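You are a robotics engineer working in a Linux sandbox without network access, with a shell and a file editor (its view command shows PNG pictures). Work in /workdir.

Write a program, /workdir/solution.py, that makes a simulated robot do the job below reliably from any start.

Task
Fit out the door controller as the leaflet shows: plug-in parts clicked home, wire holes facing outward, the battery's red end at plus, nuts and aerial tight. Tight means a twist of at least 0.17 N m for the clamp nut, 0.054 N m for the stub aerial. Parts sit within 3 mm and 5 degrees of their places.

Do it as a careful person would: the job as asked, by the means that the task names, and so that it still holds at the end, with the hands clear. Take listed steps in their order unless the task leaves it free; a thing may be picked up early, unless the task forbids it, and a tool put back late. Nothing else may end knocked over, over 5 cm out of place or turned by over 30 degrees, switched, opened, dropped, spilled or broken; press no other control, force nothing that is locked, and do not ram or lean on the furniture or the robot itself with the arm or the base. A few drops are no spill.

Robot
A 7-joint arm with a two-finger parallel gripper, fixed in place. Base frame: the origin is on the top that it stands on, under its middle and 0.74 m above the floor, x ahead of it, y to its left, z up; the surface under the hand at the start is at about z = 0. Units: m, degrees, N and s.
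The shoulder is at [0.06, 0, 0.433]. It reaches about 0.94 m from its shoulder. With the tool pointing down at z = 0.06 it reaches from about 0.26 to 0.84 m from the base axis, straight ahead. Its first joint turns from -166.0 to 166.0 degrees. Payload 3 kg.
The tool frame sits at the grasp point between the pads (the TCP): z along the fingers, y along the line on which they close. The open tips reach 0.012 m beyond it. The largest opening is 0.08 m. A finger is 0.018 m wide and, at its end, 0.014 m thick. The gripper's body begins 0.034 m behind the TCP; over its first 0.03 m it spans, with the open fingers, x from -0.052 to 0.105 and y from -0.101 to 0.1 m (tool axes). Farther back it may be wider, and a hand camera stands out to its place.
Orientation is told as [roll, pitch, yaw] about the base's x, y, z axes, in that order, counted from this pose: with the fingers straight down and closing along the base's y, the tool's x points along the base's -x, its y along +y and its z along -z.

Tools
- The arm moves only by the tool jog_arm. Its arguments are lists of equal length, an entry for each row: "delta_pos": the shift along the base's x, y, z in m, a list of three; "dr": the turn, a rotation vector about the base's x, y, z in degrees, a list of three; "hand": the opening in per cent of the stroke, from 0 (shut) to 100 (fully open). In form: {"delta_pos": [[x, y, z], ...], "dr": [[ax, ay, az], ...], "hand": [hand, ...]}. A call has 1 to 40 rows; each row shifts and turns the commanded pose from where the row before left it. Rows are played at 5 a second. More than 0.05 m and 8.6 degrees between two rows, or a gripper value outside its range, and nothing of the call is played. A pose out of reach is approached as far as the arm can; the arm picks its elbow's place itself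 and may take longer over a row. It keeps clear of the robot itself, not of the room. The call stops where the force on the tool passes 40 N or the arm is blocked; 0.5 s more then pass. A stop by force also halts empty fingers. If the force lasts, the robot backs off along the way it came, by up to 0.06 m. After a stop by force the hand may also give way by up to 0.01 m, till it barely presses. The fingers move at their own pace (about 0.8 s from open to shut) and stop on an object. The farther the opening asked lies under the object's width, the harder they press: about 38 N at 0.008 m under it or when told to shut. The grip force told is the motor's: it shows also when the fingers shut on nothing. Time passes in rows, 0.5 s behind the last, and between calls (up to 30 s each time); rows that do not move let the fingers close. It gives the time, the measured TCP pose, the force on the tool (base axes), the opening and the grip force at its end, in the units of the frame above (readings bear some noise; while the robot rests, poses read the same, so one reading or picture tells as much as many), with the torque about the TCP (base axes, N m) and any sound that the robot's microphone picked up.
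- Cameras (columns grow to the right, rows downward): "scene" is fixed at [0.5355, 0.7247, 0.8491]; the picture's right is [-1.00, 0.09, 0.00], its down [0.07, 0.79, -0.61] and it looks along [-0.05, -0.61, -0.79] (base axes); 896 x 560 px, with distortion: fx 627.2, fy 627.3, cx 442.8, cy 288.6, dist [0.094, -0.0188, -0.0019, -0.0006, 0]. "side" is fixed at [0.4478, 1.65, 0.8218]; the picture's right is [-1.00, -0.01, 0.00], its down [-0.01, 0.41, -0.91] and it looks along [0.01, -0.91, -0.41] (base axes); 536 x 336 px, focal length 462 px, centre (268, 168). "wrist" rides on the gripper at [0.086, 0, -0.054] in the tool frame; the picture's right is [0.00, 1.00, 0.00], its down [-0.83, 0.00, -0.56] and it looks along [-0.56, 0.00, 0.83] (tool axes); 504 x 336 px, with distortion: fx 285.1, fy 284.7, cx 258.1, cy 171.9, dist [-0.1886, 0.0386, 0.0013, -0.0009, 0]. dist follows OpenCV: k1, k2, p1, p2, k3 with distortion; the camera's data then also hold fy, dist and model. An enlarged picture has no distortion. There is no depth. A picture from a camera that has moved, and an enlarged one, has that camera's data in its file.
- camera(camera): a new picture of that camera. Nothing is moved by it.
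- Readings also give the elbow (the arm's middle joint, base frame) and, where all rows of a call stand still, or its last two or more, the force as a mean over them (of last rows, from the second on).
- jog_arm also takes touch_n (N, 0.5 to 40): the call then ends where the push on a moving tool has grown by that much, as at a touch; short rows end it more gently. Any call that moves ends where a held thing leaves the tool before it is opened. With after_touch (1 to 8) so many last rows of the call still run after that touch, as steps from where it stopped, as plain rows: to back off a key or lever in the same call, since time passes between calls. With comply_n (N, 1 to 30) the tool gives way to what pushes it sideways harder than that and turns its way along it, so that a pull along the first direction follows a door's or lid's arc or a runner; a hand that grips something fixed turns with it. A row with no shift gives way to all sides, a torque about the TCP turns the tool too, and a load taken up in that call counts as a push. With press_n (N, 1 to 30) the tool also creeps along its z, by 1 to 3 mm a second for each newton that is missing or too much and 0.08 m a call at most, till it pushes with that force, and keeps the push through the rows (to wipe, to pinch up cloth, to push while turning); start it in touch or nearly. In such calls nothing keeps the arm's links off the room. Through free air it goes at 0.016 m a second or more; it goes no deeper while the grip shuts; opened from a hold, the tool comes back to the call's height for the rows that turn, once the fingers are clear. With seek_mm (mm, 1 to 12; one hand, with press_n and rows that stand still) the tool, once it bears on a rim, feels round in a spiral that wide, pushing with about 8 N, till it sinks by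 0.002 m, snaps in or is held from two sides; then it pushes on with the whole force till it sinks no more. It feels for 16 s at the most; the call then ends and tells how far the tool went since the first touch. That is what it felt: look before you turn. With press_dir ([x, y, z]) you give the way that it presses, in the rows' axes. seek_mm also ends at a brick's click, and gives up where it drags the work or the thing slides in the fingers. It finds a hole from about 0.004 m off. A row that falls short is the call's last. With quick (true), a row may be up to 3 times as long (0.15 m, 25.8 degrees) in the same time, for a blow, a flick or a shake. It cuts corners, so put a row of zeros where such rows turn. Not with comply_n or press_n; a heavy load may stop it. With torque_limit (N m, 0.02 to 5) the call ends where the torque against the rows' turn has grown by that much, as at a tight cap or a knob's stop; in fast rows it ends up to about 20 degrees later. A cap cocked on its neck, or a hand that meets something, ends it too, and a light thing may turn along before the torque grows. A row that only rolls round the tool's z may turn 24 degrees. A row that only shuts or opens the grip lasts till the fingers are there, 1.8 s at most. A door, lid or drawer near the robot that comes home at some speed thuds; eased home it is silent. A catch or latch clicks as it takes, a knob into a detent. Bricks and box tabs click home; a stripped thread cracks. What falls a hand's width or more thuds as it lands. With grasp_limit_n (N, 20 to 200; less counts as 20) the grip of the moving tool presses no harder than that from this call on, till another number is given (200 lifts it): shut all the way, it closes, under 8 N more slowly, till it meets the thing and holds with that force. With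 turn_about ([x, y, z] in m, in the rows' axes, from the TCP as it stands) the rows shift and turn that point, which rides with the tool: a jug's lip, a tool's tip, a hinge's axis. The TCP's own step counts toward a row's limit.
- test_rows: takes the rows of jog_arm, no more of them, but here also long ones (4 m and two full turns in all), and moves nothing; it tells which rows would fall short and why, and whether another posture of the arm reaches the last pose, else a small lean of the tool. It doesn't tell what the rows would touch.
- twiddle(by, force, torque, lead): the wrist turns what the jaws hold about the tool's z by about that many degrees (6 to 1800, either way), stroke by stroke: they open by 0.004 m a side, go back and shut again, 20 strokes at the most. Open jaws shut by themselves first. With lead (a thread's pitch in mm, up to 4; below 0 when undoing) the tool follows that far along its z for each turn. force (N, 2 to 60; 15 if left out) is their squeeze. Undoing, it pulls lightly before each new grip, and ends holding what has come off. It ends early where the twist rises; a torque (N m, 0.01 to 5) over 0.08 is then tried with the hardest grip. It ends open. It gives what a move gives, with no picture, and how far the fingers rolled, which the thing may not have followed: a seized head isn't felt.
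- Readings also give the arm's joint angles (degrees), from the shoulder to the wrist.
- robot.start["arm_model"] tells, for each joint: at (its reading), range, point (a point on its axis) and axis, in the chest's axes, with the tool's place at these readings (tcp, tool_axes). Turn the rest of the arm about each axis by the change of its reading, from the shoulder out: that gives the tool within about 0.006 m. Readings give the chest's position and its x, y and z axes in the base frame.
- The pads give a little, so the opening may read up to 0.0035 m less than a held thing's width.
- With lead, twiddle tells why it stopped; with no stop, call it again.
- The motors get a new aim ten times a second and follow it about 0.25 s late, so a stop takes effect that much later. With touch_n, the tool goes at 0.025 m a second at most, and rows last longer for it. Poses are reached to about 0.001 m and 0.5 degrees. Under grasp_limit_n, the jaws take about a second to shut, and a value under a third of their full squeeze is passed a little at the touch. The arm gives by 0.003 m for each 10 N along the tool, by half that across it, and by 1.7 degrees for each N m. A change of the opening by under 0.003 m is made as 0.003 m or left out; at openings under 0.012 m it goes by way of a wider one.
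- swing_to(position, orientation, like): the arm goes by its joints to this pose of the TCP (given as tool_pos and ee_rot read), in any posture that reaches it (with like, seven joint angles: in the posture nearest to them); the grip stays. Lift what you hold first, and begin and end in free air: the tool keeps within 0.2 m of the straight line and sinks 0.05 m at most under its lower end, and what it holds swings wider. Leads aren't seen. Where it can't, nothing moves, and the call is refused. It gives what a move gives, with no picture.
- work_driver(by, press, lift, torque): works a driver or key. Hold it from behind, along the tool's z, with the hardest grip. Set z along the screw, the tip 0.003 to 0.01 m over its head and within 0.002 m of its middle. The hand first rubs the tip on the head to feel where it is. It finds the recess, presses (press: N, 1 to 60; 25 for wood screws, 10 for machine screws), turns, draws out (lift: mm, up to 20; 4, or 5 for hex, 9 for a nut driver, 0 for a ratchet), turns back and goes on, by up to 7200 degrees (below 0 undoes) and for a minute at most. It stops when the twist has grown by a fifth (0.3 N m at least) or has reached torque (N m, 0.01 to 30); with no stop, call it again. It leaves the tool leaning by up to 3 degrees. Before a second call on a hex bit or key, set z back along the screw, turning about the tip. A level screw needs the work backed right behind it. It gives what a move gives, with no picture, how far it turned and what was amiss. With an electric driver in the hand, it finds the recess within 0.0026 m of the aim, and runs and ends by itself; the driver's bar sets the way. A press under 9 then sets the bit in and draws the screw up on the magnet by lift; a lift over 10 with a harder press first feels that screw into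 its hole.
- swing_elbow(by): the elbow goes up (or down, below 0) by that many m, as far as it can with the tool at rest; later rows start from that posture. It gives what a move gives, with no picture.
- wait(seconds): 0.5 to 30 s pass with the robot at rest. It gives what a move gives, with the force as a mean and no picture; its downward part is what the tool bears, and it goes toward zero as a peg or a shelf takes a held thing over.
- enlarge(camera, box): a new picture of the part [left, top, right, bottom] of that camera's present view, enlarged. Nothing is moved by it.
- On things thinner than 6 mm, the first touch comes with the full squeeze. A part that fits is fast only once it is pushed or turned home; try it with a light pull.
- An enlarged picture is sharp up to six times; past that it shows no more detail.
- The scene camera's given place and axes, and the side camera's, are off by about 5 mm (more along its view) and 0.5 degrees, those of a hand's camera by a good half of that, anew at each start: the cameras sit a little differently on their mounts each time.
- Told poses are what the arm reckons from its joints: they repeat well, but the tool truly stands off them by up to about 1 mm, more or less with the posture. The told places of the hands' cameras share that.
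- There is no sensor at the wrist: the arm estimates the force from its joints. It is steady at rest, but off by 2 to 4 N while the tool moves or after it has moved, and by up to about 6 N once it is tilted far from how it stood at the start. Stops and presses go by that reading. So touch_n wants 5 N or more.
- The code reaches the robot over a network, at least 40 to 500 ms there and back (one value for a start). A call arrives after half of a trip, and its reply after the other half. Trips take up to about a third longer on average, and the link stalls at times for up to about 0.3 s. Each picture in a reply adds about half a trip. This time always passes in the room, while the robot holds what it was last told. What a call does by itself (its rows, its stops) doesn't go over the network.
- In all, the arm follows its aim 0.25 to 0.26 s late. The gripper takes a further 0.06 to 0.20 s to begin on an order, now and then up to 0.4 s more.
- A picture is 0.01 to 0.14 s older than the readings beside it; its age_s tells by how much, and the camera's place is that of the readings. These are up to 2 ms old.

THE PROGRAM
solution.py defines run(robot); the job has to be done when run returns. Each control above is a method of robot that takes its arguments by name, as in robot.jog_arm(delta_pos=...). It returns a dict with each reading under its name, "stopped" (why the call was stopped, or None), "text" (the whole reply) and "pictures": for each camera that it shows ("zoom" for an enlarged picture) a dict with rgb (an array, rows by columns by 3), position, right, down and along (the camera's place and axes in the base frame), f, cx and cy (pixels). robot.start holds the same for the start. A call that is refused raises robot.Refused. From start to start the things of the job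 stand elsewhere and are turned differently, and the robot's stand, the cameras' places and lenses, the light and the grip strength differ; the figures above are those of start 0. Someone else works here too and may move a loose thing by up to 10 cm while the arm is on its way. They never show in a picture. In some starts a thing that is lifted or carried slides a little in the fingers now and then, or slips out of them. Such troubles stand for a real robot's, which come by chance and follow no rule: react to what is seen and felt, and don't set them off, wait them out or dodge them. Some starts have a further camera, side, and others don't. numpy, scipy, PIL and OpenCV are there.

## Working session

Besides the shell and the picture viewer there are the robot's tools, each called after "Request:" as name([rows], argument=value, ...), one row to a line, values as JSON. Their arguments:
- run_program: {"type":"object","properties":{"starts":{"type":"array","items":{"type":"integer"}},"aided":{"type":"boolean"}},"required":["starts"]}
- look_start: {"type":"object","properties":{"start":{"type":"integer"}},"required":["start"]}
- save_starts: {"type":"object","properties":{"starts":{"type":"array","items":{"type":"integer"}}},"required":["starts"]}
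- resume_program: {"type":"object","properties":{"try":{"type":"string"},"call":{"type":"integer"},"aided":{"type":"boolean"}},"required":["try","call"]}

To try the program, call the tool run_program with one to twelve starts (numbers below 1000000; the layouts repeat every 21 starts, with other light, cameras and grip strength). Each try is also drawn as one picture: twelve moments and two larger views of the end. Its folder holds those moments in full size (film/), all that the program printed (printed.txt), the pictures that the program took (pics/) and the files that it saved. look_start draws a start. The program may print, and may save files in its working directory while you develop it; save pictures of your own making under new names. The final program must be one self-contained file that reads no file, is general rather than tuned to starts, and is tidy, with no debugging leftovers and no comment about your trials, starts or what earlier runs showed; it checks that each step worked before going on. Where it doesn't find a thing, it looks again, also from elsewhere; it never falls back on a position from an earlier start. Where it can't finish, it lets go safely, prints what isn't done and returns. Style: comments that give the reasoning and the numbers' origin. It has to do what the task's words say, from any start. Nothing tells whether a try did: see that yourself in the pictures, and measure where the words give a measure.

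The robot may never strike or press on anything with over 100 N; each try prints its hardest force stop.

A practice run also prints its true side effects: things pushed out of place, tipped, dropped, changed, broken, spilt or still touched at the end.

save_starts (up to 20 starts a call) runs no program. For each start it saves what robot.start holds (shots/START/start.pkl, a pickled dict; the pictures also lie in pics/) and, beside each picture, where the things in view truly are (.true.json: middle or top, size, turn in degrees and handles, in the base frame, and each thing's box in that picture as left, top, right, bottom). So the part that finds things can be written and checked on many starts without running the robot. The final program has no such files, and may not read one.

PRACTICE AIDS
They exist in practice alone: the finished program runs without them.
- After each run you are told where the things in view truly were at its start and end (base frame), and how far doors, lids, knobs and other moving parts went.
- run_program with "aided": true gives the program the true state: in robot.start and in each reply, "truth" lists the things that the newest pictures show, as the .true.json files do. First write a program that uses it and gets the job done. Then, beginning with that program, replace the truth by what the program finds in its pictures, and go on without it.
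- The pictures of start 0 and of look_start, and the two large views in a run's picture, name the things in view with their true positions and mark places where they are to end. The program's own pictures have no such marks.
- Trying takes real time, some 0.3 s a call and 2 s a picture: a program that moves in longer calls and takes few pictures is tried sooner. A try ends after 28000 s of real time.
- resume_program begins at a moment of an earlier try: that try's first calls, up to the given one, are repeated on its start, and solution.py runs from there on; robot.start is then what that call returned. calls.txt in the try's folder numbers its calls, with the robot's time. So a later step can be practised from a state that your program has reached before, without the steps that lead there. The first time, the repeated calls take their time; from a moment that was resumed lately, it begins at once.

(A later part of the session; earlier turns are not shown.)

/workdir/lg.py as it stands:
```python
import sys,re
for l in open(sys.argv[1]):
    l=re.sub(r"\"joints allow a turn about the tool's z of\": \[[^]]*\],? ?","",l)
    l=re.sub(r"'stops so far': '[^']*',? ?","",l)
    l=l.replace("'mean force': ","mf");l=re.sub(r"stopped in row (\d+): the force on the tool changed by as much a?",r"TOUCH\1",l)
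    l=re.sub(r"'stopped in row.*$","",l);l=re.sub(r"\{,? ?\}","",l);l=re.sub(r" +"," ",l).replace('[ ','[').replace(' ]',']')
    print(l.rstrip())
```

```bash
cd /workdir && grep -h twiddle runs/014_start8/texts.txt | cut -c1-900 | head -12; cat src/h_parts.py src/c_vision.py
```

```text
747 twiddle {'by': 720, 'force': 20, 'torque': 0.26, 'lead': 1.0} [0.]  time_s: 1130.5 | tool_pos: [0.3446, -0.2359, 0.0939] | ee_rot: [0.5, -1.5, -77.7] | ft_force: [0.2, 0.3, 0.9] | mean force: [0.6, 0.38, 1.01] | ft_torque: [-0.08, 0.0, 0.06] | opening: 0.0352 | finger_force: 0.1 | joint angles: [-31.6, 25.6, 1.1, 154.5, 40.3, -1.9, 6.8] | elbow: [0.2411, -0.1091, 0.682] | chest position: [0.0, 0.0002, 0.4329] | chest axes: [[1.0, 0.0, 0.0], [0.0, 1.0, 0.0], [0.0, 0.0, 1.0]] | fingers rolled: 720.0 | strokes: 5
749 twiddle {'by': 720, 'force': 20, 'torque': 0.26, 'lead': 1.0} [0.]  time_s: 1181.3 | tool_pos: [0.3448, -0.2353, 0.0925] | ee_rot: [0.0, 0.7, -78.5] | ft_force: [-0.5, -0.7, -0.2] | mean force: [-0.46, -0.69, -0.16] | ft_torque: [0.19, -0.1, -0.05] | opening: 0.0352 | finger_force: 0.0 | joint angles: [-27.4, 25.6, -2.8, 153.1, 44.0, 2.4, 4.7] | elbow: [0.245, -0.0999, 0.6819] | chest position: [0.0, 0.0002, 0.4329] | chest axes: [[1.0, 0.0, 0.0], [0.0, 1.0, 0.0], [0.0, 0.0, 1.0]] | fingers rolled: 720.0 | strokes: 6
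751 twiddle {'by': 720, 'force': 20, 'torque': 0.26, 'lead': 1.0} [0.]  time_s: 1233.0 | tool_pos: [0.3447, -0.2348, 0.0905] | ee_rot: [-0.1, -0.4, -78.7] | ft_force: [0.4, 0.7, 0.8] | mean force: [0.38, 0.96, 0.79] | ft_torque: [-0.07, 0.06, 0.03] | opening: 0.0352 | finger_force: 0.2 | joint angles: [-25.4, 26.5, -3.2, 152.5, 49.3, 1.4, 1.1] | elbow: [0.252, -0.0963, 0.6791] | chest position: [0.0, 0.0002, 0.4329] | chest axes: [[1.0, 0.0, 0.0], [0.0, 1.0, 0.0], [0.0, 0.0, 1.0]] | fingers rolled: 720.0 | strokes: 6
753 twiddle {'by': 720, 'force': 20, 'torque': 0.26, 'lead': 1.0} [0.]  time_s: 1261.6 | tool_pos: [0.3445, -0.2355, 0.0889] | ee_rot: [0.3, -0.3, -107.3] | ft_force: [0.0, 0.1, 0.4] | mean force: [0.04, -0.01, 0.52] | ft_torque: [-0.05, 0.11, 0.04] | opening: 0.0348 | finger_force: 0.2 | joint angles: [-21.4, 27.3, -6.0, 150.9, 58.5, 2.9, 22.2] | elbow: [0.2601, -0.0881, 0.6761] | chest position: [0.0, 0.0002, 0.4329] | chest axes: [[1.0, 0.0, 0.0], [0.0, 1.0, 0.0], [0.0, 0.0, 1.0]] | fingers rolled: 203.0 | strokes: 4 | stopped: the twist at the wrist rose to the torque asked for
1897 twiddle {'by': 720, 'force': 20, 'torque': 0.085, 'lead': 0.7} [0.]  time_s: 2683.1 | tool_pos: [0.3832, -0.2877, 0.0802] | ee_rot: [1.0, -0.8, -74.9] | ft_force: [-0.4, -0.2, -0.3] | mean force: [-0.22, -0.13, -0.05] | ft_torque: [-0.1, 0.09, 0.16] | opening: 0.0189 | finger_force: 0.1 | joint angles: [-27.7, 31.6, -6.6, 142.9, 39.3, 5.8, 2.6] | elbow: [0.264, -0.1182, 0.659] | chest position: [0.0, 0.0002, 0.4329] | chest axes: [[1.0, 0.0, 0.0], [0.0, 1.0, 0.0], [0.0, 0.0, 1.0]] | fingers rolled: 720.0 | strokes: 5
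1899 twiddle {'by': 720, 'force': 20, 'torque': 0.085, 'lead': 0.7} [0.]  time_s: 2723.1 | tool_pos: [0.384, -0.2881, 0.0792] | ee_rot: [-0.1, 0.1, -38.3] | ft_force: [-0.4, -0.5, -0.2] | mean force: [-0.32, -0.38, -0.18] | ft_torque: [0.05, 0.14, 0.14] | opening: 0.0189 | finger_force: 0.0 | joint angles: [-32.4, 31.1, -4.5, 143.7, 23.2, 5.8, -21.0] | elbow: [0.2539, -0.131, 0.6611] | chest position: [0.0, 0.0002, 0.4329] | chest axes: [[1.0, 0.0, 0.0], [0.0, 1.0, 0.0], [0.0, 0.0, 1.0]] | fingers rolled: 343.0 | strokes: 5 | stopped: the twist at the wrist rose to the torque asked for
1944 twiddle {'by': 720, 'force': 20, 'torque': 0.26, 'lead': 1.0} [0.]  time_s: 2805.5 | tool_pos: [0.2749, -0.2348, 0.0965] | ee_rot: [1.7, -0.9, -120.4] | ft_force: [0.8, 0.6, -0.3] | ft_torque: [0.0, 0.19, 0.14] | opening: 0.0 | finger_force: 4.4 | joint angles: [-55.7, 25.8, 21.2, 158.6, 65.0, -10.8, 19.1] | elbow: [0.201, -0.1541, 0.684] | chest position: [0.0, 0.0002, 0.4329] | chest axes: [[1.0, 0.0, 0.0], [0.0, 1.0, 0.0], [0.0, 0.0, 1.0]] | heard: thud | stops so far: 1, the hardest at 42 N | stopped: the force on the tool passed its limit at 42 N (the readings are from after the stop); the commanded pose is now the measured one | fingers rolled: 240.0 | strokes: 2
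1946 twiddle {'by': 720, 'force': 20, 'torque': 0.26, 'lead': 1.0} [0.]  time_s: 2810.4 | tool_pos: [0.2755, -0.2358, 0.0972] | ee_rot: [0.1, -0.1, -120.4] | ft_force: [0.8, 0.5, -0.5] | mean force: [0.78, 0.59, -0.4] | ft_torque: [-0.14, 0.24, 0.12] | opening: 0.0 | finger_force: 20.0 | joint angles: [-42.9, 23.7, 9.0, 158.2, 64.3, -4.0, 21.5] | elbow: [0.216, -0.128, 0.69] | chest position: [0.0, 0.0002, 0.4329] | chest axes: [[1.0, 0.0, 0.0], [0.0, 1.0, 0.0], [0.0, 0.0, 1.0]] | stops so far: 1, the hardest at 42 N | fingers rolled: 0.0 | strokes: 0 | stopped: the jaws are shut, and hold nothing
1948 twiddle {'by': 720, 'force': 20, 'torque': 0.26, 'lead': 1.0} [0.]  time_s: 2815.4 | tool_pos: [0.2753, -0.236, 0.0967] | ee_rot: [0.1, -0.1, -120.4] | ft_force: [0.3, 0.4, 0.0] | mean force: [0.19, 0.3, -0.17] | ft_torque: [-0.05, 0.05, 0.1] | opening: 0.0 | finger_force: 16.9 | joint angles: [-43.3, 23.8, 9.3, 158.2, 64.5, -4.2, 21.2] | elbow: [0.2158, -0.129, 0.6891] | chest position: [0.0, 0.0002, 0.4329] | chest axes: [[1.0, 0.0, 0.0], [0.0, 1.0, 0.0], [0.0, 0.0, 1.0]] | stops so far: 1, the hardest at 42 N | fingers rolled: 0.0 | strokes: 0 | stopped: the jaws are shut, and hold nothing
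1950 twiddle {'by': 720, 'force': 20, 'torque': 0.26, 'lead': 1.0} [0.]  time_s: 2820.4 | tool_pos: [0.2751, -0.2351, 0.0968] | ee_rot: [-0.3, 0.2, -120.4] | ft_force: [0.1, -0.3, -0.4] | mean force: [0.07, -0.28, -0.41] | ft_torque: [-0.02, 0.07, 0.05] | opening: 0.0 | finger_force: 19.6 | joint angles: [-40.9, 23.5, 7.0, 158.3, 63.4, -2.9, 22.6] | elbow: [0.2189, -0.1239, 0.6901] | chest position: [0.0, 0.0002, 0.4329] | chest axes: [[1.0, 0.0, 0.0], [0.0, 1.0, 0.0], [0.0, 0.0, 1.0]] | stops so far: 1, the hardest at 42 N | fingers rolled: 0.0 | strokes: 0 | stopped: the jaws are shut, and hold nothing
1952 twiddle {'by': 720, 'force': 20, 'torque': 0.26, 'lead': 1.0} [0.]  time_s: 2825.3 | tool_pos: [0.2759, -0.2357, 0.0967] | ee_rot: [0.1, -0.1, -120.3] | ft_force: [-0.1, 0.0, -0.2] | mean force: [-0.2, 0.0, -0.16] | ft_torque: [-0.04, 0.1, 0.08] | opening: 0.0 | finger_force: 2.3 | joint angles: [-43.0, 23.9, 9.2, 158.1, 64.6, -4.2, 21.1] | elbow: [0.2172, -0.1281, 0.6892] | chest position: [0.0, 0.0002, 0.4329] | chest axes: [[1.0, 0.0, 0.0], [0.0, 1.0, 0.0], [0.0, 0.0, 1.0]] | stops so far: 1, the hardest at 42 N | fingers rolled: 0.0 | strokes: 0 | stopped: the jaws are shut, and hold nothing
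1954 twiddle {'by': 720, 'force': 20, 'torque': 0.26, 'lead': 1.0} [0.]  time_s: 2830.3 | tool_pos: [0.275, -0.2355, 0.0968] | ee_rot: [0.1, -0.1, -120.3] | ft_force: [0.2, -0.2, -0.1] | mean force: [0.21, -0.18, -0.02] | ft_torque: [-0.02, 0.15, 0.12] | opening: 0.0 | finger_force: 20.5 | joint angles: [-43.5, 23.9, 9.5, 158.1, 64.8, -4.3, 20.8] | elbow: [0.216, -0.1289, 0.689] | chest position: [0.0, 0.0002, 0.4329] | chest axes: [[1.0, 0.0, 0.0], [0.0, 1.0, 0.0], [0.0, 0.0, 1.0]] | stops so far: 1, the hardest at 42 N | fingers rolled: 0.0 | strokes: 0 | stopped: the jaws are shut, and hold nothing


# ---------------------------------------------------------------- telling how a part lies

TURNS = 8  # directions that an edge in a picture is sorted into


def shades(rgb):
    """Brightness, redness and greenness as logarithms, so that shade changes the first alone."""
    r, g, b = np.moveaxis(np.log(np.asarray(rgb, np.float32) + 0.04), -1, 0)
    return np.stack([(r + g + b) / 3, (r - b) / 2, (2 * g - r - b) / 3], -1)


def misfit(shade, paint):
    """Half the squared number of standard deviations by which pixels differ from a paint."""
    mean = shades(COLOURS[paint])
    d = shade - mean
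    spread = 0.03 + 0.22 * np.hypot(mean[1], mean[2]) + 0.02 * np.maximum(-shade[..., 0], 0)
    light = np.maximum(d[..., 0] - 0.2, 0) + np.maximum(-0.65 - d[..., 0], 0)
    return 0.5 * ((d[..., 1] ** 2 + d[..., 2] ** 2) / spread ** 2 + (light / 0.15) ** 2) + np.log(spread / 0.03)


def backdrop(view, white, things, margin):
    """A picture's shades, and how badly each pixel fits the mat and the known things that lie within `margin` pixels of it."""
    shade = shades(cv2.GaussianBlur(view.rgb.astype(np.float32), (0, 0), 1.0) / white)
    masks = {}
    for shape, T in things:
        centres = apply(T, shape.centres)
        reach = shape.radii * view.f / np.maximum((centres - view.eye) @ view.T[:3, 2] - shape.radii, 1e-3)
        for k in np.flatnonzero((np.abs(view.project(centres) - view.size / 2) < view.size / 2 + 2 * reach[:, None]).all(1)):
            piece = shape.pieces[k]
            mask = masks.setdefault(piece.paint, np.zeros(shade.shape[:2], np.uint8))
            cv2.fillConvexPoly(mask, outline(view, apply(T, piece.corners)), 1, shift=4)
    # Whatever fits nothing that is known, such as cloth or print, counts as three standard deviations off.
    ground = np.minimum(misfit(shade, 'mat'), 5)
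    for paint, mask in masks.items():
        near = cv2.dilate(mask, np.ones((2 * int(margin) + 1,) * 2, np.uint8)) > 0
        ground[near] = np.minimum(ground[near], misfit(shade[near], paint))
    return shade, ground


def likeness(shade, ground, paint):
    """From -1 to 1, how much better a paint explains each pixel than what is known to be there."""
    return np.clip((ground - misfit(shade, paint)) / 3, -1, 1).astype(np.float32)


class Sheet:
    """One picture as layers that tell how well an edge of some direction, or some paint, fits each pixel."""

    def __init__(self, view, white, things, shape, point):
        self.view, self.shape, self.scale = view, shape, view.scale(point) * MM
        shade, ground = backdrop(view, white, things, 1.5 * self.scale)
        self.paints = np.unique(shape.skin[2])
        self.colours = [likeness(shade, ground, PAINTS[k]) for k in self.paints]
        place, normal, weight = view.edges
        direction = np.arctan2(normal[:, 1], normal[:, 0]) / np.pi * TURNS
        self.distances = []
        for k in range(TURNS):
            u, v = place[(np.abs((direction - k + TURNS / 2) % TURNS - TURNS / 2) < 0.85) & (weight > 0.3)].round().astype(int).T
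            empty = np.ones(view.rgb.shape[:2], np.uint8)
            empty[v, u] = 0
            self.distances.append(cv2.distanceTransform(empty, cv2.DIST_L2, 3) / self.scale)

    def blur(self, sigma):
        """Makes the layers forgive about sigma mm."""
        edges = [np.exp(-0.5 * (d / max(sigma, 1 / self.scale)) ** 2) - 0.3 for d in self.distances]
        colours = [cv2.GaussianBlur(c, (0, 0), max(0.5 * sigma * self.scale, 0.5)) for c in self.colours]
        self.layers = np.array(edges + colours, np.float32).ravel()

    def probes(self, T, blockers=()):
        """Points on the shape in sight, the layer that each has to match, and its weight (mm of edge, or mm2 / 3 of face)."""
        shape, view = self.shape, self.view
        i = shape.visible(T, view, blockers)
        span = (view.project(apply(T, shape.points[i] + shape.strokes[i] / 2))
                - view.project(apply(T, shape.points[i] - shape.strokes[i] / 2)))
        direction = np.round(np.arctan2(span[:, 0], -span[:, 1]) / np.pi * TURNS).astype(int) % TURNS
        # Edges that lie side by side, as those of a bevel do, share one line in the picture.
        length = np.linalg.norm(span, axis=1) / self.scale
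        key = np.c_[view.project(apply(T, shape.points[i])) / self.scale, 9 * direction]
        a, b = cKDTree(key).query_pairs(3.0, output_type='ndarray').T
        kin = np.exp(-0.5 * ((key[a] - key[b]) ** 2).sum(1) / 1.2 ** 2)
        crowd = length + np.bincount(np.r_[a, b], np.r_[kin * length[b], kin * length[a]], len(i))
        length = length / np.maximum(crowd / 3, 1)
        points, normals, paints, area = shape.skin
        facing = (normals * unit(apply(inv(T), view.eye) - points)).sum(1)
        j = shape.unhidden(points, np.flatnonzero(facing > 0.05), T, view, blockers)
        return (np.vstack([shape.points[i], points[j]]), np.r_[direction, TURNS + np.searchsorted(self.paints, paints[j])],
                np.r_[length, facing[j] * area / MM ** 2 / 3].astype(np.float32))

    def score(self, probes, T, shifts=np.zeros((1, 3))):
        """The match at each of the poses T, each of them moved by each of the shifts."""
        points, layer, weight = probes
        middle = apply(T[0], self.shape.middle)
        width, height = self.view.size
        moves = (self.view.project(middle + shifts) - self.view.project(middle)).round().astype(int) @ [1, width]
        cells = (self.view.project(place(T, points)) + 0.5).astype(int) @ [1, width] + layer * width * height
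        return self.layers.take(cells[:, None] + moves[:, None], mode='clip') @ weight

    def shares(self, probes, T):
        """The share of the shape's edges in sight that the picture shows, and the mean likeness of its faces."""
        points, layer, weight = probes
        sums = [self.score((points, layer, weight * part / max((weight * part).sum(), 1e-6)), T[None])[0, 0] for part in (layer < TURNS, layer >= TURNS)]
        return np.add(sums, [0.3, 0])


def upright(up):
    """A rotation that brings the direction `up` to the top."""
    return turn(unit(np.cross(up, Z)) if abs(up[2]) < 1 - 1e-12 else X, np.degrees(np.arccos(np.clip(up[2], -1, 1))))


def turned_apart(kind, A, B):
    """The angle between two attitudes of a part, not counting turns that leave it as it was."""
    cosines = [(np.trace(A[:3, :3].T @ B[:3, :3] @ S[:3, :3]) - 1) / 2 for S in kind.same]
    return np.degrees(np.arccos(np.clip(max(cosines), -1, 1)))


@functools.cache
def attitudes(kind):
    """The different ways in which a part can lie on level ground, 15 degrees apart."""
    found = []
    for up, yaw in itertools.product(kind.rests, range(0, 360, 15)):
        R = turn(Z, yaw) @ upright(up)
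        if all(turned_apart(kind, R, other) > 5 for other in found):
            found.append(R)
    return found


def grounded(shape, T, z):
    """The poses T raised or lowered until the shape's lowest corner is at the height z."""
    return shifted(T, Z * (z - (shape.corners @ T[..., 2, :3, None])[..., 0].min(-1) - T[..., 2, 3])[..., None])


def righted(kind, T):
    """The pose turned about the part's middle until the side that is most nearly up is quite so."""
    up = T[:3, :3].T @ Z
    if kind.same is ALL_ROUND and abs(up[2]) < 0.7:
        side = unit(up * [1, 1, 0])
    else:
        side = np.sign(up) * (np.abs(up) == np.abs(up).max())
    R = upright(T[:3, :3] @ side) @ T[:3, :3]
    return pose(apply(T, kind.shape.middle) - R @ kind.shape.middle, R)


def best_distinct(kind, scored, count, angle):
    """The best few of (score, pose) that are different from each other."""
    kept = []
    for score, T in sorted(scored, key=lambda s: -s[0]):
        middle = apply(T, kind.shape.middle)
        if len(kept) < count and all(turned_apart(kind, T, U) > angle or np.linalg.norm(apply(U, kind.shape.middle) - middle) > angle * 0.3 * MM
                                     for _, U in kept):
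            kept.append((score, T))
    return kept


def interpret(kind, views, white, things, seeds, shifts):
    """Tries the poses `seeds`, each moved by each of the shifts, on the views.

    Gives the best pose, its score, its lead over the best other pose, and its shares of edges and paint found.
    """
    shape, rng = kind.shape, np.random.default_rng(0)
    sheets = [Sheet(view, white, things, shape, apply(seeds[0], shape.middle)) for view in views]
    scored = []
    for sheet in sheets:
        sheet.blur(2.0)
    for T in seeds:
        scores = sum(sheet.score([p[::2] for p in sheet.probes(T)], T[None], shifts)[0] for sheet in sheets)
        scored.append((scores.max(), shifted(T, shifts[scores.argmax()])))
    # The best of them are shaken about, which also finds a part that leans on something.
    for sigma, count, angle in ((1.5, 10, 20), (1.0, 7, 12), (0.7, 5, 8)):
        for sheet in sheets:
            sheet.blur(sigma)
        seeds, scored = best_distinct(kind, scored, count, angle), []
        for _, T in seeds:
            probes = [sheet.probes(T) for sheet in sheets]
            for size in (5, 3, 2):
                turns = Rotation.from_rotvec(rng.normal(size=(60, 3)) * np.radians(size * sigma)).as_matrix()
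                tries = np.tile(T, (61, 1, 1))
                tries[1:, :3, :3] = turns @ T[:3, :3]
                tries[1:, :3, 3] = apply(T, shape.middle) - tries[1:, :3, :3] @ shape.middle + rng.normal(size=(60, 3)) * size * sigma * 0.15 * MM
                scores = sum(sheet.score(p, tries)[:, 0] for sheet, p in zip(sheets, probes))
                T = tries[scores.argmax()]
            scored.append((scores.max(), T))
    for sheet in sheets:
        sheet.blur(0.4)
    seeds, scored = best_distinct(kind, scored, 4, 8), []
    for _, T in seeds:
        T = refine(shape, T, views, (1, 0.8, 0.6, 0.5, 0.4, 0.3, 0.3, 0.25, 0.25), blockers=things)[0]
        scored.append((sum(sheet.score(sheet.probes(T, things), T[None])[0, 0] for sheet in sheets), T))
    (score, T), *others = best_distinct(kind, scored, 2, 25)
    # Most parts lie flat on the table or the board, which is believed if it explains the views nearly as well.
    flat = righted(kind, T)
    foot = apply(flat, shape.corners)[:, 2].min()
    ground = BOARD_TOP * MM * (foot > BOARD_TOP * MM / 2)
    if apart(flat, T)[1] < 9 and abs(foot - ground) < 0.003:
        flat = grounded(shape, flat, ground)
        tight = np.diag(np.r_[3 * MM, 3 * MM, 0.01 * MM, np.radians([0.02, 0.02, 5])] ** -2.0)
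        flat = refine(shape, flat, views, (0.8, 0.6, 0.4, 0.3, 0.25), (flat, tight), things)[0]
        if sum(sheet.score(sheet.probes(flat, things), flat[None])[0, 0] for sheet in sheets) > score - 22 * len(views):
            T = flat
    lead = score - others[0][0] if others else np.inf
    return T, score, lead, np.mean([sheet.shares(sheet.probes(T, things), T) for sheet in sheets], 0)


def lying_near(kind, point, levels, reach=0.015):
    """Seeds and shifts for a part that lies within `reach` of a point, on one of the levels."""
    shape = kind.shape
    seeds = [pose(np.r_[(point - R @ shape.middle)[:2], -(shape.corners @ R[2]).min()], R) for R in attitudes(kind)]
    span = np.linspace(-1, 1, 11) * reach * max(1, shape.radius / 0.03)
    return seeds, np.array(list(itertools.product(span, span, levels)))


def whiteness(views, board):
    """The kit board's colour as the camera shows it."""
    spots = apply(board, np.array([(x, y, BOARD_TOP) for x in range(-380, 390, 10) for y in range(-105, 150, 10) if abs(x) > 160 or y > 100]) * MM)
    colours = []
    for view in views:
        u, v = view.project(spots[view.shows(spots)]).round().astype(int).T
        colours.append(view.rgb[v, u][uncovered(view)[v, u] > 0])
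    return np.median(np.vstack(colours), 0).astype(np.float32)


# ---------------------------------------------------------------- pictures and fitting shapes to them

class View:
    """An undistorted picture and the camera's pose (x right, y down, z along)."""

    def __init__(self, rgb, f, centre, T):
        self.rgb, self.f, self.centre, self.T = rgb, f, np.asarray(centre, float), T
        self.size = np.array(rgb.shape[1::-1])
        self.told, self.blockers, self._edges = T, [], None

    @property
    def eye(self):
        return self.T[:3, 3]

    def project(self, points):
        c = (np.asarray(points) - self.eye) @ self.T[:3, :3]
        return c[..., :2] / np.maximum(c[..., 2:], 1e-3) * self.f + self.centre

    def shows(self, points, border=2):
        uv = self.project(points)
        return ((uv >= border) & (uv <= self.size - 1 - border)).all(-1)

    def scale(self, point):
        """Pixels per metre at a point."""
        return self.f / max((point - self.eye) @ self.T[:3, 2], 0.02)

    def rays(self, uv):
        xy = (np.asarray(uv, float) - self.centre) / self.f
        return np.concatenate([xy, np.ones_like(xy[..., :1])], -1) @ self.T[:3, :3].T

    def on_level(self, uv, z):
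        ray = self.rays(uv)
        return self.eye + ray * (z - self.eye[2]) / ray[..., 2:]

    @property
    def edges(self):
        """Edge points to a fraction of a pixel: place, unit normal and a weight from 0 to 1."""
        if self._edges is None:
            smooth = cv2.GaussianBlur(self.rgb.astype(np.float32), (0, 0), 1.0)
            gx, gy = cv2.Sobel(smooth, -1, 1, 0, scale=0.125), cv2.Sobel(smooth, -1, 0, 1, scale=0.125)
            xx, yy, xy = (gx * gx).mean(2), (gy * gy).mean(2), (gx * gy).mean(2)
            strength = np.sqrt((xx + yy + np.hypot(xx - yy, 2 * xy)) / 2)
            # Grain sets the floor; soft shadows on bright ground stay under the part that grows with brightness.
            floor = 2.0 * np.percentile(strength[::3, ::3], 35) + 0.35 + 0.006 * smooth.mean(2)
            v, u = np.nonzero(strength[2:-2, 2:-2] > floor[2:-2, 2:-2])
            v, u = v + 2, u + 2
            angle = 0.5 * np.arctan2(2 * xy[v, u], xx[v, u] - yy[v, u])
            n = np.c_[np.cos(angle), np.sin(angle)]
            here = strength[v, u]
            ahead, behind, far_ahead, far_behind = (
                ndimage.map_coordinates(strength, [v + s * n[:, 1], u + s * n[:, 0]], order=1) for s in (1, -1, 3, -3))
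            # A shadow's slope is wide, an edge's narrow; and sharpening leaves faint echoes beside a strong edge.
            rise = here - np.minimum(far_ahead, far_behind)
            strongest = cv2.dilate(strength, np.ones((7, 7), np.uint8))[v, u]
            peak = (here > ahead) & (here >= behind) & (rise > 0.8 * floor[v, u]) & (here > 0.22 * strongest)
            offset = 0.5 * (ahead - behind) / np.maximum(2 * here - ahead - behind, 1e-6)
            place = np.c_[u, v] + offset[:, None] * n
            weight = 1 - 0.7 * floor[v, u] / np.maximum(rise, 1e-6)
            self._edges = place[peak], n[peak], weight[peak]
        return self._edges


def match(shape, T, view, index, sigma):
    """Shares the picture's edge points out among the strokes `index`, within about sigma (m).

    Gives per stroke the edge length found and its mean offset (both in m), and the
    derivative of that offset by a nudge of T.
    """
    points, strokes = apply(T, shape.points[index]), shape.strokes[index] @ T[:3, :3].T
    uv = view.project(points)
    span = view.project(points + strokes / 2) - view.project(points - strokes / 2)
    length, along = np.linalg.norm(span, axis=1), unit(span)
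    normal = along[:, ::-1] * [-1, 1]
    scale = view.scale(points.mean(0))
    s = max(sigma * scale, 0.6)
    place, n, weight = view.edges
    near = np.flatnonzero(((place > uv.min(0) - 3 * s - 9) & (place < uv.max(0) + 3 * s + 9)).all(1))
    every = int(np.clip(s / 1.5, 1, 5))
    near = near[::every]
    place, n, weight = place[near], n[near], weight[near] * every
    # The direction is searched together with the place, as a doubled angle since an edge has no sense.
    reach = length.max() / 2 + 3 * s

    def key(p, m):
        return np.c_[p, 0.9 * reach * (m[:, 0] ** 2 - m[:, 1] ** 2), 1.8 * reach * m[:, 0] * m[:, 1]]

    _, j = cKDTree(key(uv, normal)).query(key(place, n), k=5, distance_upper_bound=1.2 * reach)
    i, slot = np.nonzero(j < len(uv))
    j = j[i, slot]
    d = place[i] - uv[j]
    across, beyond = (d * normal[j]).sum(1), np.maximum(np.abs((d * along[j]).sum(1)) - length[j] / 2, 0)
    skew = (n[i] * along[j]).sum(1) / (0.12 + 0.1 * min(sigma / MM, 1.5))
    fit = np.exp(-0.5 * ((across / s) ** 2 + (beyond / (0.5 * s)) ** 2 + skew ** 2))
    share = weight[i] * fit / (np.bincount(i, fit, len(place))[i] + 0.2)
    found = np.bincount(j, share, len(uv))
    offset = np.bincount(j, share * across, len(uv)) / np.maximum(found, 1e-9)
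    c = (points - view.eye) @ view.T[:3, :3]
    pull = np.c_[normal, -(normal * c[:, :2]).sum(1) / c[:, 2]] * (view.f / scale / c[:, 2:]) @ view.T[:3, :3].T
    return found / scale, offset / scale, np.c_[pull, np.cross(points - T[:3, 3], pull)], length / scale


def evidence(shape, T, view, index, sigma):
    """The normal equations that one view gives for a nudge of T (sigma in mm)."""
    if len(index) < 4:
        return np.zeros((6, 6)), np.zeros(6)
    found, offset, J, length = match(shape, T, view, index, sigma * MM)
    # Each 4 mm of edge counts as one measurement that is good to sigma.
    weighted = J.T * np.minimum(found, 1.5 * length) / (4 * MM) / (sigma * MM) ** 2
    return weighted @ J, weighted @ offset


def belief(shift, tilt, yaw):
    """The information matrix of a pose known to `shift` mm, `tilt` degrees out of level and `yaw` degrees."""
    return np.diag(np.r_[np.full(3, shift * MM), np.radians([tilt, tilt, yaw])] ** -2.0)


def refine(shape, T, views, sigmas, prior=None, blockers=()):
    """Moves the shape onto the edges in the views, from coarse to fine (sigmas in mm).

    prior is (pose, information matrix). Gives the pose and the information that the views hold on it.
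    """
    info, seen_at, sight = np.zeros((6, 6)), None, None
    lever = np.repeat([1, shape.radius], 3)
    for sigma in sigmas:
        if seen_at is None or np.abs(difference(T, seen_at) * lever).max() > 1.2 * MM:
            sight, seen_at = [shape.visible(T, view, blockers) for view in views], T
        sums = [evidence(shape, T, view, index, sigma) for view, index in zip(views, sight)]
        info, pull = sum(s[0] for s in sums), sum(s[1] for s in sums)
        A = info + np.diag(lever / (4 * sigma * MM)) ** 2
        if prior is not None:
            A, pull = A + prior[1], pull + prior[1] @ difference(prior[0], T)
        T = nudged(T, np.linalg.solve(A, pull))
    return T, info
```

```bash
cd /workdir && ls runs; ls runs/014_start8 | grep -v '^d[0-9]' ; for s in runs/011_*; do echo $s; grep -h -E "twi |SCREWED|ENTERED|FITTED|FAILED" $s/out.txt | grep -B3 -A3 twi | cut -c1-200 | head -30; done 2>/dev/null | head -120
```

```text
003_start1
004_start0
005_start7
006_start1
006_start3
007_start0
008_start0
008_start2
008_start5
009_start0
009_start1
009_start12
009_start2
009_start5
009_start8
010_start0
010_start1
010_start12
010_start2
010_start5
010_start8
011_start0
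011_start12
012_start10
012_start11
012_start13
012_start14
012_start3
012_start4
012_start6
012_start7
012_start9
013_start1
013_start15
013_start16
013_start17
013_start18
013_start2
013_start5
013_start8
014_start1
014_start15
014_start16
014_start17
014_start18
014_start2
014_start5
014_start8
cal.pkl
calls.txt
film
film.png
out.txt
pics
printed.txt
solution.py
state00.pkz
state01.pkz
state02.pkz
state03.pkz
state04.pkz
state05.pkz
state06.pkz
state07.pkz
state08.pkz
state09.pkz
state10.pkz
state11.pkz
state12.pkz
state13.pkz
state14.pkz
stock.pkz
texts.txt
truth.txt
runs/011_start0
runs/011_start12
1719 2818 FITTED speech card cpu 584 real 5495
1740 2858 FITTED battery cpu 586 real 5592
1927 3155 FAILED battery clamp cpu 637 real 6096
1944 3259     twi {'by': 1800, 'force': 20, 'torque': 0.25, 'lead': 1.0} [0.] z 92.6 F [-0.2, -0.9, -0.1] o 35.7  {'mean force': [-0.28, -0.58, 0.2], 'stops so far': '1, the hardest at 50 N', 'fingers
1945 3320     twi {'by': 1800, 'force': 20, 'torque': 0.25, 'lead': 1.0} [0.] z 90.0 F [0.8, -1.2, 1.2] o 35.4  {'mean force': [0.79, -1.26, 1.41], 'stops so far': '1, the hardest at 50 N', 'fingers r
1946 3345     twi {'by': 1800, 'force': 20, 'torque': 0.25, 'lead': 1.0} [0.] z 89.6 F [-0.7, -0.9, 0.9] o 35.7 the twist at the wrist rose to the torque asked for {'mean force': [-0.58, -0.81, 0.82],
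1948 3348 FITTED clamp nut cpu 648 real 6737
1989 3483     twi {'by': 1800, 'force': 20, 'torque': 0.25, 'lead': 1.0} [0.] z 93.6 F [0.5, -0.3, -0.4] o 35.0  {'mean force': [0.49, -0.35, -0.46], 'stops so far': '1, the hardest at 50 N', 'fingers
1990 3543     twi {'by': 1800, 'force': 20, 'torque': 0.25, 'lead': 1.0} [0.] z 93.9 F [-1.3, -0.9, 1.3] o 35.0  {'mean force': [-1.14, -0.84, 0.79], 'stops so far': '1, the hardest at 50 N', 'fingers
1991 3569     twi {'by': 1800, 'force': 20, 'torque': 0.25, 'lead': 1.0} [0.] z 95.0 F [-1.2, -0.9, 0.1] o 35.0 the twist at the wrist rose to the torque asked for {'mean force': [-1.31, -0.74, 0.22],
1993 3572 FITTED clamp nut cpu 661 real 7328
2012 3683     twi {'by': 1800, 'force': 20, 'torque': 0.08, 'lead': 1.0} [0.] z 80.1 F [-0.5, -2.2, 1.1] o 18.7 the twist at the wrist rose to the torque asked for {'mean force': [-0.44, -2.09, 1.18],
2014 3685 FITTED stub aerial cpu 670 real 7717
```

```bash
cd /workdir && for s in 1 2 5 15 16 17 18; do echo == $s; python3 lg.py runs/014_start$s/out.txt | grep -E "twi |SCREWED|FITTED clamp nut|FITTED battery" | head -14 | cut -c1-190; done
```

```text
== 1
908 1342 FITTED battery cpu 228 real 3605
960 1420 FITTED battery clamp cpu 238 real 3794
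997 1529 twi {'by': 720, 'force': 20, 'torque': 0.26, 'lead': 1.0} [0.] z 93.5 F [1.1, 0.8, -0.2] o 34.9 {'fingers rolled': 720.0, 'strokes': 6}
999 1579 twi {'by': 720, 'force': 20, 'torque': 0.26, 'lead': 1.0} [0.] z 91.4 F [0.6, 0.0, -0.6] o 34.9 {'fingers rolled': 720.0, 'strokes': 6}
1001 1630 twi {'by': 720, 'force': 20, 'torque': 0.26, 'lead': 1.0} [0.] z 89.5 F [1.5, 0.4, -0.6] o 34.9 {'fingers rolled': 720.0, 'strokes': 6}
1003 1658 twi {'by': 720, 'force': 20, 'torque': 0.26, 'lead': 1.0} [0.] z 88.7 F [1.9, 1.0, 0.7] o 34.9 the twist at the wrist rose to the torque asked for {'fingers rolled': 205.0, 'stroke
1004 1659 SCREWED True
1010 1665 FITTED clamp nut cpu 263 real 4657
2348 3248 twi {'by': 720, 'force': 20, 'torque': 0.085, 'lead': 0.7} [0.] z 81.1 F [3.7, 2.5, 0.2] o 18.5 {'fingers rolled': 720.0, 'strokes': 5}
2350 3284 twi {'by': 720, 'force': 20, 'torque': 0.085, 'lead': 0.7} [0.] z 79.1 F [2.8, 0.6, -1.8] o 18.7 the twist at the wrist rose to the torque asked for {'fingers rolled': 347.0, 'stro
2351 3285 SCREWED True
== 2
1128 1649 FITTED battery cpu 318 real 4636
1154 1686 FITTED battery clamp cpu 322 real 4738
1180 1763 twi {'by': 720, 'force': 20, 'torque': 0.26, 'lead': 1.0} [0.] z 93.7 F [0.4, -1.8, 1.1] o 35.5 {'fingers rolled': 720.0, 'strokes': 5}
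1182 1813 twi {'by': 720, 'force': 20, 'torque': 0.26, 'lead': 1.0} [0.] z 91.6 F [-0.3, -2.0, 0.2] o 35.3 {'fingers rolled': 720.0, 'strokes': 6}
1184 1863 twi {'by': 720, 'force': 20, 'torque': 0.26, 'lead': 1.0} [0.] z 89.1 F [0.7, -2.4, 0.5] o 35.3 {'fingers rolled': 720.0, 'strokes': 6}
1186 1929 twi {'by': 720, 'force': 20, 'torque': 0.26, 'lead': 1.0} [0.] z 89.7 F [0.0, -2.6, 0.9] o 35.1 {'fingers rolled': 720.0, 'strokes': 7}
1188 1988 twi {'by': 720, 'force': 20, 'torque': 0.26, 'lead': 1.0} [0.] z 90.1 F [0.7, -1.2, 1.8] o 34.4 {'fingers rolled': 720.0, 'strokes': 6}
1190 2015 twi {'by': 720, 'force': 20, 'torque': 0.26, 'lead': 1.0} [0.] z 91.0 F [-0.4, -2.0, -0.2] o 35.9 the twist at the wrist rose to the torque asked for {'fingers rolled': 152.0, 'str
1191 2016 SCREWED True
1207 2053 twi {'by': 720, 'force': 20, 'torque': 0.26, 'lead': 1.0} [0.] z 86.7 F [-0.1, -1.6, 0.6] o 35.5 the twist at the wrist rose to the torque asked for {'fingers rolled': 50.0, 'strok
1208 2054 SCREWED True
1225 2148 twi {'by': 720, 'force': 20, 'torque': 0.26, 'lead': 1.0} [0.] z 91.3 F [0.8, -1.4, 0.3] o 36.3 the twist at the wrist rose to the torque asked for {'fingers rolled': 554.0, 'strok
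1226 2150 SCREWED True
1232 2156 FITTED clamp nut cpu 353 real 6438
== 5
1050 1632 FITTED battery cpu 275 real 4079
1100 1717 FITTED battery clamp cpu 285 real 4280
1123 1798 twi {'by': 720, 'force': 20, 'torque': 0.26, 'lead': 1.0} [0.] z 93.7 F [-0.5, -0.1, 1.0] o 35.0 {'fingers rolled': 720.0, 'strokes': 5}
1125 1849 twi {'by': 720, 'force': 20, 'torque': 0.26, 'lead': 1.0} [0.] z 91.2 F [0.7, -0.1, 0.9] o 35.2 {'fingers rolled': 720.0, 'strokes': 6}
1127 1900 twi {'by': 720, 'force': 20, 'torque': 0.26, 'lead': 1.0} [0.] z 89.8 F [0.6, 0.7, 1.0] o 35.0 {'fingers rolled': 720.0, 'strokes': 6}
1129 1964 twi {'by': 720, 'force': 20, 'torque': 0.26, 'lead': 1.0} [0.] z 89.6 F [0.9, 0.4, 1.8] o 34.5 the twist at the wrist rose to the torque asked for {'fingers rolled': 647.0, 'stroke
1130 1965 SCREWED True
1136 1973 FITTED clamp nut cpu 296 real 5155
2282 3502 twi {'by': 720, 'force': 20, 'torque': 0.085, 'lead': 0.7} [0.] z 79.4 F [0.4, 0.2, 0.2] o 19.0 {'fingers rolled': 720.0, 'strokes': 5}
2284 3539 twi {'by': 720, 'force': 20, 'torque': 0.085, 'lead': 0.7} [0.] z 79.6 F [-0.1, -0.7, 0.4] o 18.7 the twist at the wrist rose to the torque asked for {'fingers rolled': 319.0, 'str
2285 3540 SCREWED True
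2486 3856 twi {'by': 720, 'force': 20, 'torque': 0.26, 'lead': 1.0} [0.] z 100.3 F [0.7, 0.6, 1.1] o 34.5 {'fingers rolled': 720.0, 'strokes': 6}
2488 3861 twi {'by': 720, 'force': 20, 'torque': 0.26, 'lead': 1.0} [0.] z 96.8 F [-0.5, 0.3, 0.7] o 0.0 the jaws are shut, and hold nothing {'fingers rolled': 0.0, 'strokes': 0}
2490 3866 twi {'by': 720, 'force': 20, 'torque': 0.26, 'lead': 1.0} [0.] z 97.5 F [0.1, -0.5, -0.1] o 0.0 the jaws are shut, and hold nothing {'fingers rolled': 0.0, 'strokes': 0}
== 15
953 1686 FITTED battery cpu 368 real 4014
983 1739 FITTED battery clamp cpu 373 real 4136
1004 1818 twi {'by': 720, 'force': 20, 'torque': 0.26, 'lead': 1.0} [0.] z 94.6 F [0.4, -0.7, 0.0] o 35.0 {'fingers rolled': 720.0, 'strokes': 5}
1006 1870 twi {'by': 720, 'force': 20, 'torque': 0.26, 'lead': 1.0} [0.] z 91.5 F [0.0, 0.6, -0.3] o 35.0 {'fingers rolled': 720.0, 'strokes': 6}
1008 1921 twi {'by': 720, 'force': 20, 'torque': 0.26, 'lead': 1.0} [0.] z 89.5 F [0.9, 1.1, 0.0] o 35.0 {'fingers rolled': 720.0, 'strokes': 6}
1010 1973 twi {'by': 720, 'force': 20, 'torque': 0.26, 'lead': 1.0} [0.] z 89.1 F [0.6, 0.2, -1.5] o 34.7 the twist at the wrist rose to the torque asked for {'fingers rolled': 494.0, 'strok
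1011 1974 SCREWED True
1027 2054 twi {'by': 720, 'force': 20, 'torque': 0.26, 'lead': 1.0} [0.] z 89.0 F [0.2, 0.6, 0.2] o 35.4 {'fingers rolled': 720.0, 'strokes': 5}
1029 2123 twi {'by': 720, 'force': 20, 'torque': 0.26, 'lead': 1.0} [0.] z 91.2 F [0.3, 0.4, 0.2] o 35.9 the twist at the wrist rose to the torque asked for {'fingers rolled': 567.0, 'stroke
1030 2125 SCREWED True
1036 2132 FITTED clamp nut cpu 398 real 5490
2393 4078 twi {'by': 720, 'force': 20, 'torque': 0.085, 'lead': 0.7} [0.] z 79.5 F [0.1, 0.3, -0.1] o 18.9 {'fingers rolled': 720.0, 'strokes': 5}
2395 4114 twi {'by': 720, 'force': 20, 'torque': 0.085, 'lead': 0.7} [0.] z 78.2 F [1.1, 0.4, 0.3] o 19.0 the twist at the wrist rose to the torque asked for {'fingers rolled': 340.0, 'strok
2396 4116 SCREWED True
== 16
910 1449 FITTED battery cpu 282 real 3510
941 1496 FITTED battery clamp cpu 287 real 3632
973 1582 twi {'by': 720, 'force': 20, 'torque': 0.26, 'lead': 1.0} [0.] z 92.5 F [1.2, -1.0, 0.9] o 35.4 {'fingers rolled': 720.0, 'strokes': 5}
975 1633 twi {'by': 720, 'force': 20, 'torque': 0.26, 'lead': 1.0} [0.] z 91.2 F [0.6, -0.8, 2.3] o 35.1 {'fingers rolled': 720.0, 'strokes': 6}
977 1684 twi {'by': 720, 'force': 20, 'torque': 0.26, 'lead': 1.0} [0.] z 89.7 F [-0.3, -0.4, 1.6] o 35.1 {'fingers rolled': 720.0, 'strokes': 6}
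979 1760 twi {'by': 720, 'force': 20, 'torque': 0.26, 'lead': 1.0} [0.] z 89.5 F [0.0, -0.8, 2.2] o 35.6 the twist at the wrist rose to the torque asked for {'fingers rolled': 390.0, 'stroke
980 1761 SCREWED True
986 1770 FITTED clamp nut cpu 299 real 4594
2334 3457 twi {'by': 720, 'force': 20, 'torque': 0.085, 'lead': 0.7} [0.] z 79.4 F [0.6, -0.3, 1.6] o 18.9 {'fingers rolled': 720.0, 'strokes': 5}
2336 3492 twi {'by': 720, 'force': 20, 'torque': 0.085, 'lead': 0.7} [0.] z 79.9 F [0.3, -0.8, 0.9] o 18.9 the twist at the wrist rose to the torque asked for {'fingers rolled': 356.0, 'stro
2337 3494 SCREWED True
== 17
1416 2240 FITTED battery cpu 417 real 6073
1444 2281 FITTED battery clamp cpu 422 real 6177
1468 2360 twi {'by': 720, 'force': 20, 'torque': 0.26, 'lead': 1.0} [0.] z 92.6 F [0.9, 1.9, 0.3] o 35.5 {'fingers rolled': 720.0, 'strokes': 5}
1470 2410 twi {'by': 720, 'force': 20, 'torque': 0.26, 'lead': 1.0} [0.] z 89.8 F [0.3, 0.6, -1.4] o 35.5 {'fingers rolled': 720.0, 'strokes': 6}
1472 2459 twi {'by': 720, 'force': 20, 'torque': 0.26, 'lead': 1.0} [0.] z 88.6 F [-1.2, 0.5, -1.0] o 35.5 {'fingers rolled': 720.0, 'strokes': 6}
1474 2488 twi {'by': 720, 'force': 20, 'torque': 0.26, 'lead': 1.0} [0.] z 87.7 F [0.4, 0.6, -0.9] o 35.1 the twist at the wrist rose to the torque asked for {'fingers rolled': 217.0, 'strok
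1475 2489 SCREWED True
1481 2496 FITTED clamp nut cpu 434 real 6886
1878 3025 twi {'by': 720, 'force': 20, 'torque': 0.26, 'lead': 1.0} [0.] z 100.0 F [0.1, 1.2, -1.9] o 35.3 {'fingers rolled': 720.0, 'strokes': 5}
1880 3029 twi {'by': 720, 'force': 20, 'torque': 0.26, 'lead': 1.0} [0.] z 96.2 F [0.1, 0.2, -1.4] o 0.0 the jaws are shut, and hold nothing {'fingers rolled': 0.0, 'strokes': 0}
1882 3034 twi {'by': 720, 'force': 20, 'torque': 0.26, 'lead': 1.0} [0.] z 96.0 F [0.0, -0.3, -0.9] o 0.0 the jaws are shut, and hold nothing {'fingers rolled': 0.0, 'strokes': 0}
1884 3038 twi {'by': 720, 'force': 20, 'torque': 0.26, 'lead': 1.0} [0.] z 96.0 F [-0.1, -0.5, -1.0] o 0.0 the jaws are shut, and hold nothing {'fingers rolled': 0.0, 'strokes': 0}
1886 3043 twi {'by': 720, 'force': 20, 'torque': 0.26, 'lead': 1.0} [0.] z 96.0 F [1.3, -0.8, -0.1] o 0.0 the jaws are shut, and hold nothing {'fingers rolled': 0.0, 'strokes': 0}
1888 3048 twi {'by': 720, 'force': 20, 'torque': 0.26, 'lead': 1.0} [0.] z 96.5 F [0.2, -0.2, -0.8] o 0.0 the jaws are shut, and hold nothing {'fingers rolled': 0.0, 'strokes': 0}
== 18
982 1378 FITTED battery cpu 246 real 3467
1068 1479 FITTED battery clamp cpu 264 real 3706
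1089 1562 twi {'by': 720, 'force': 20, 'torque': 0.26, 'lead': 1.0} [0.] z 93.9 F [-1.2, -0.2, -0.2] o 35.0 {'fingers rolled': 720.0, 'strokes': 6}
1091 1612 twi {'by': 720, 'force': 20, 'torque': 0.26, 'lead': 1.0} [0.] z 92.5 F [-1.7, 0.1, 0.2] o 35.0 {'fingers rolled': 720.0, 'strokes': 6}
1093 1661 twi {'by': 720, 'force': 20, 'torque': 0.26, 'lead': 1.0} [0.] z 90.6 F [-2.2, 1.1, -0.2] o 35.0 {'fingers rolled': 720.0, 'strokes': 6}
1095 1712 twi {'by': 720, 'force': 20, 'torque': 0.26, 'lead': 1.0} [0.] z 92.5 F [-2.8, 1.8, 1.8] o 80.1 the force on the tool changed by as much as was asked; the c {'fingers rolled': 470.
1097 1774 twi {'by': 720, 'force': 20, 'torque': 0.26, 'lead': 1.0} [0.] z 90.9 F [-2.2, 3.1, 0.1] o 35.0 {'fingers rolled': 720.0, 'strokes': 7}
1099 1845 twi {'by': 720, 'force': 20, 'torque': 0.26, 'lead': 1.0} [0.] z 91.2 F [-2.9, -0.1, -0.6] o 79.6 {'fingers rolled': 720.0, 'strokes': 5}
1100 1846 SCREWED False
1116 1882 twi {'by': 720, 'force': 20, 'torque': 0.26, 'lead': 1.0} [0.] z 84.9 F [-1.8, 0.0, -0.2] o 35.9 the twist at the wrist rose to the torque asked for {'fingers rolled': 2.0, 'stroke
1117 1883 SCREWED True
1133 1918 twi {'by': 720, 'force': 20, 'torque': 0.26, 'lead': 1.0} [0.] z 85.3 F [-1.8, 0.7, 0.3] o 36.1 the twist at the wrist rose to the torque asked for {'fingers rolled': 2.0, 'strokes
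1134 1919 SCREWED True
1150 1959 twi {'by': 720, 'force': 20, 'torque': 0.26, 'lead': 1.0} [0.] z 83.8 F [-3.4, 2.6, -0.1] o 35.6 the twist at the wrist rose to the torque asked for {'fingers rolled': 20.0, 'strok
```

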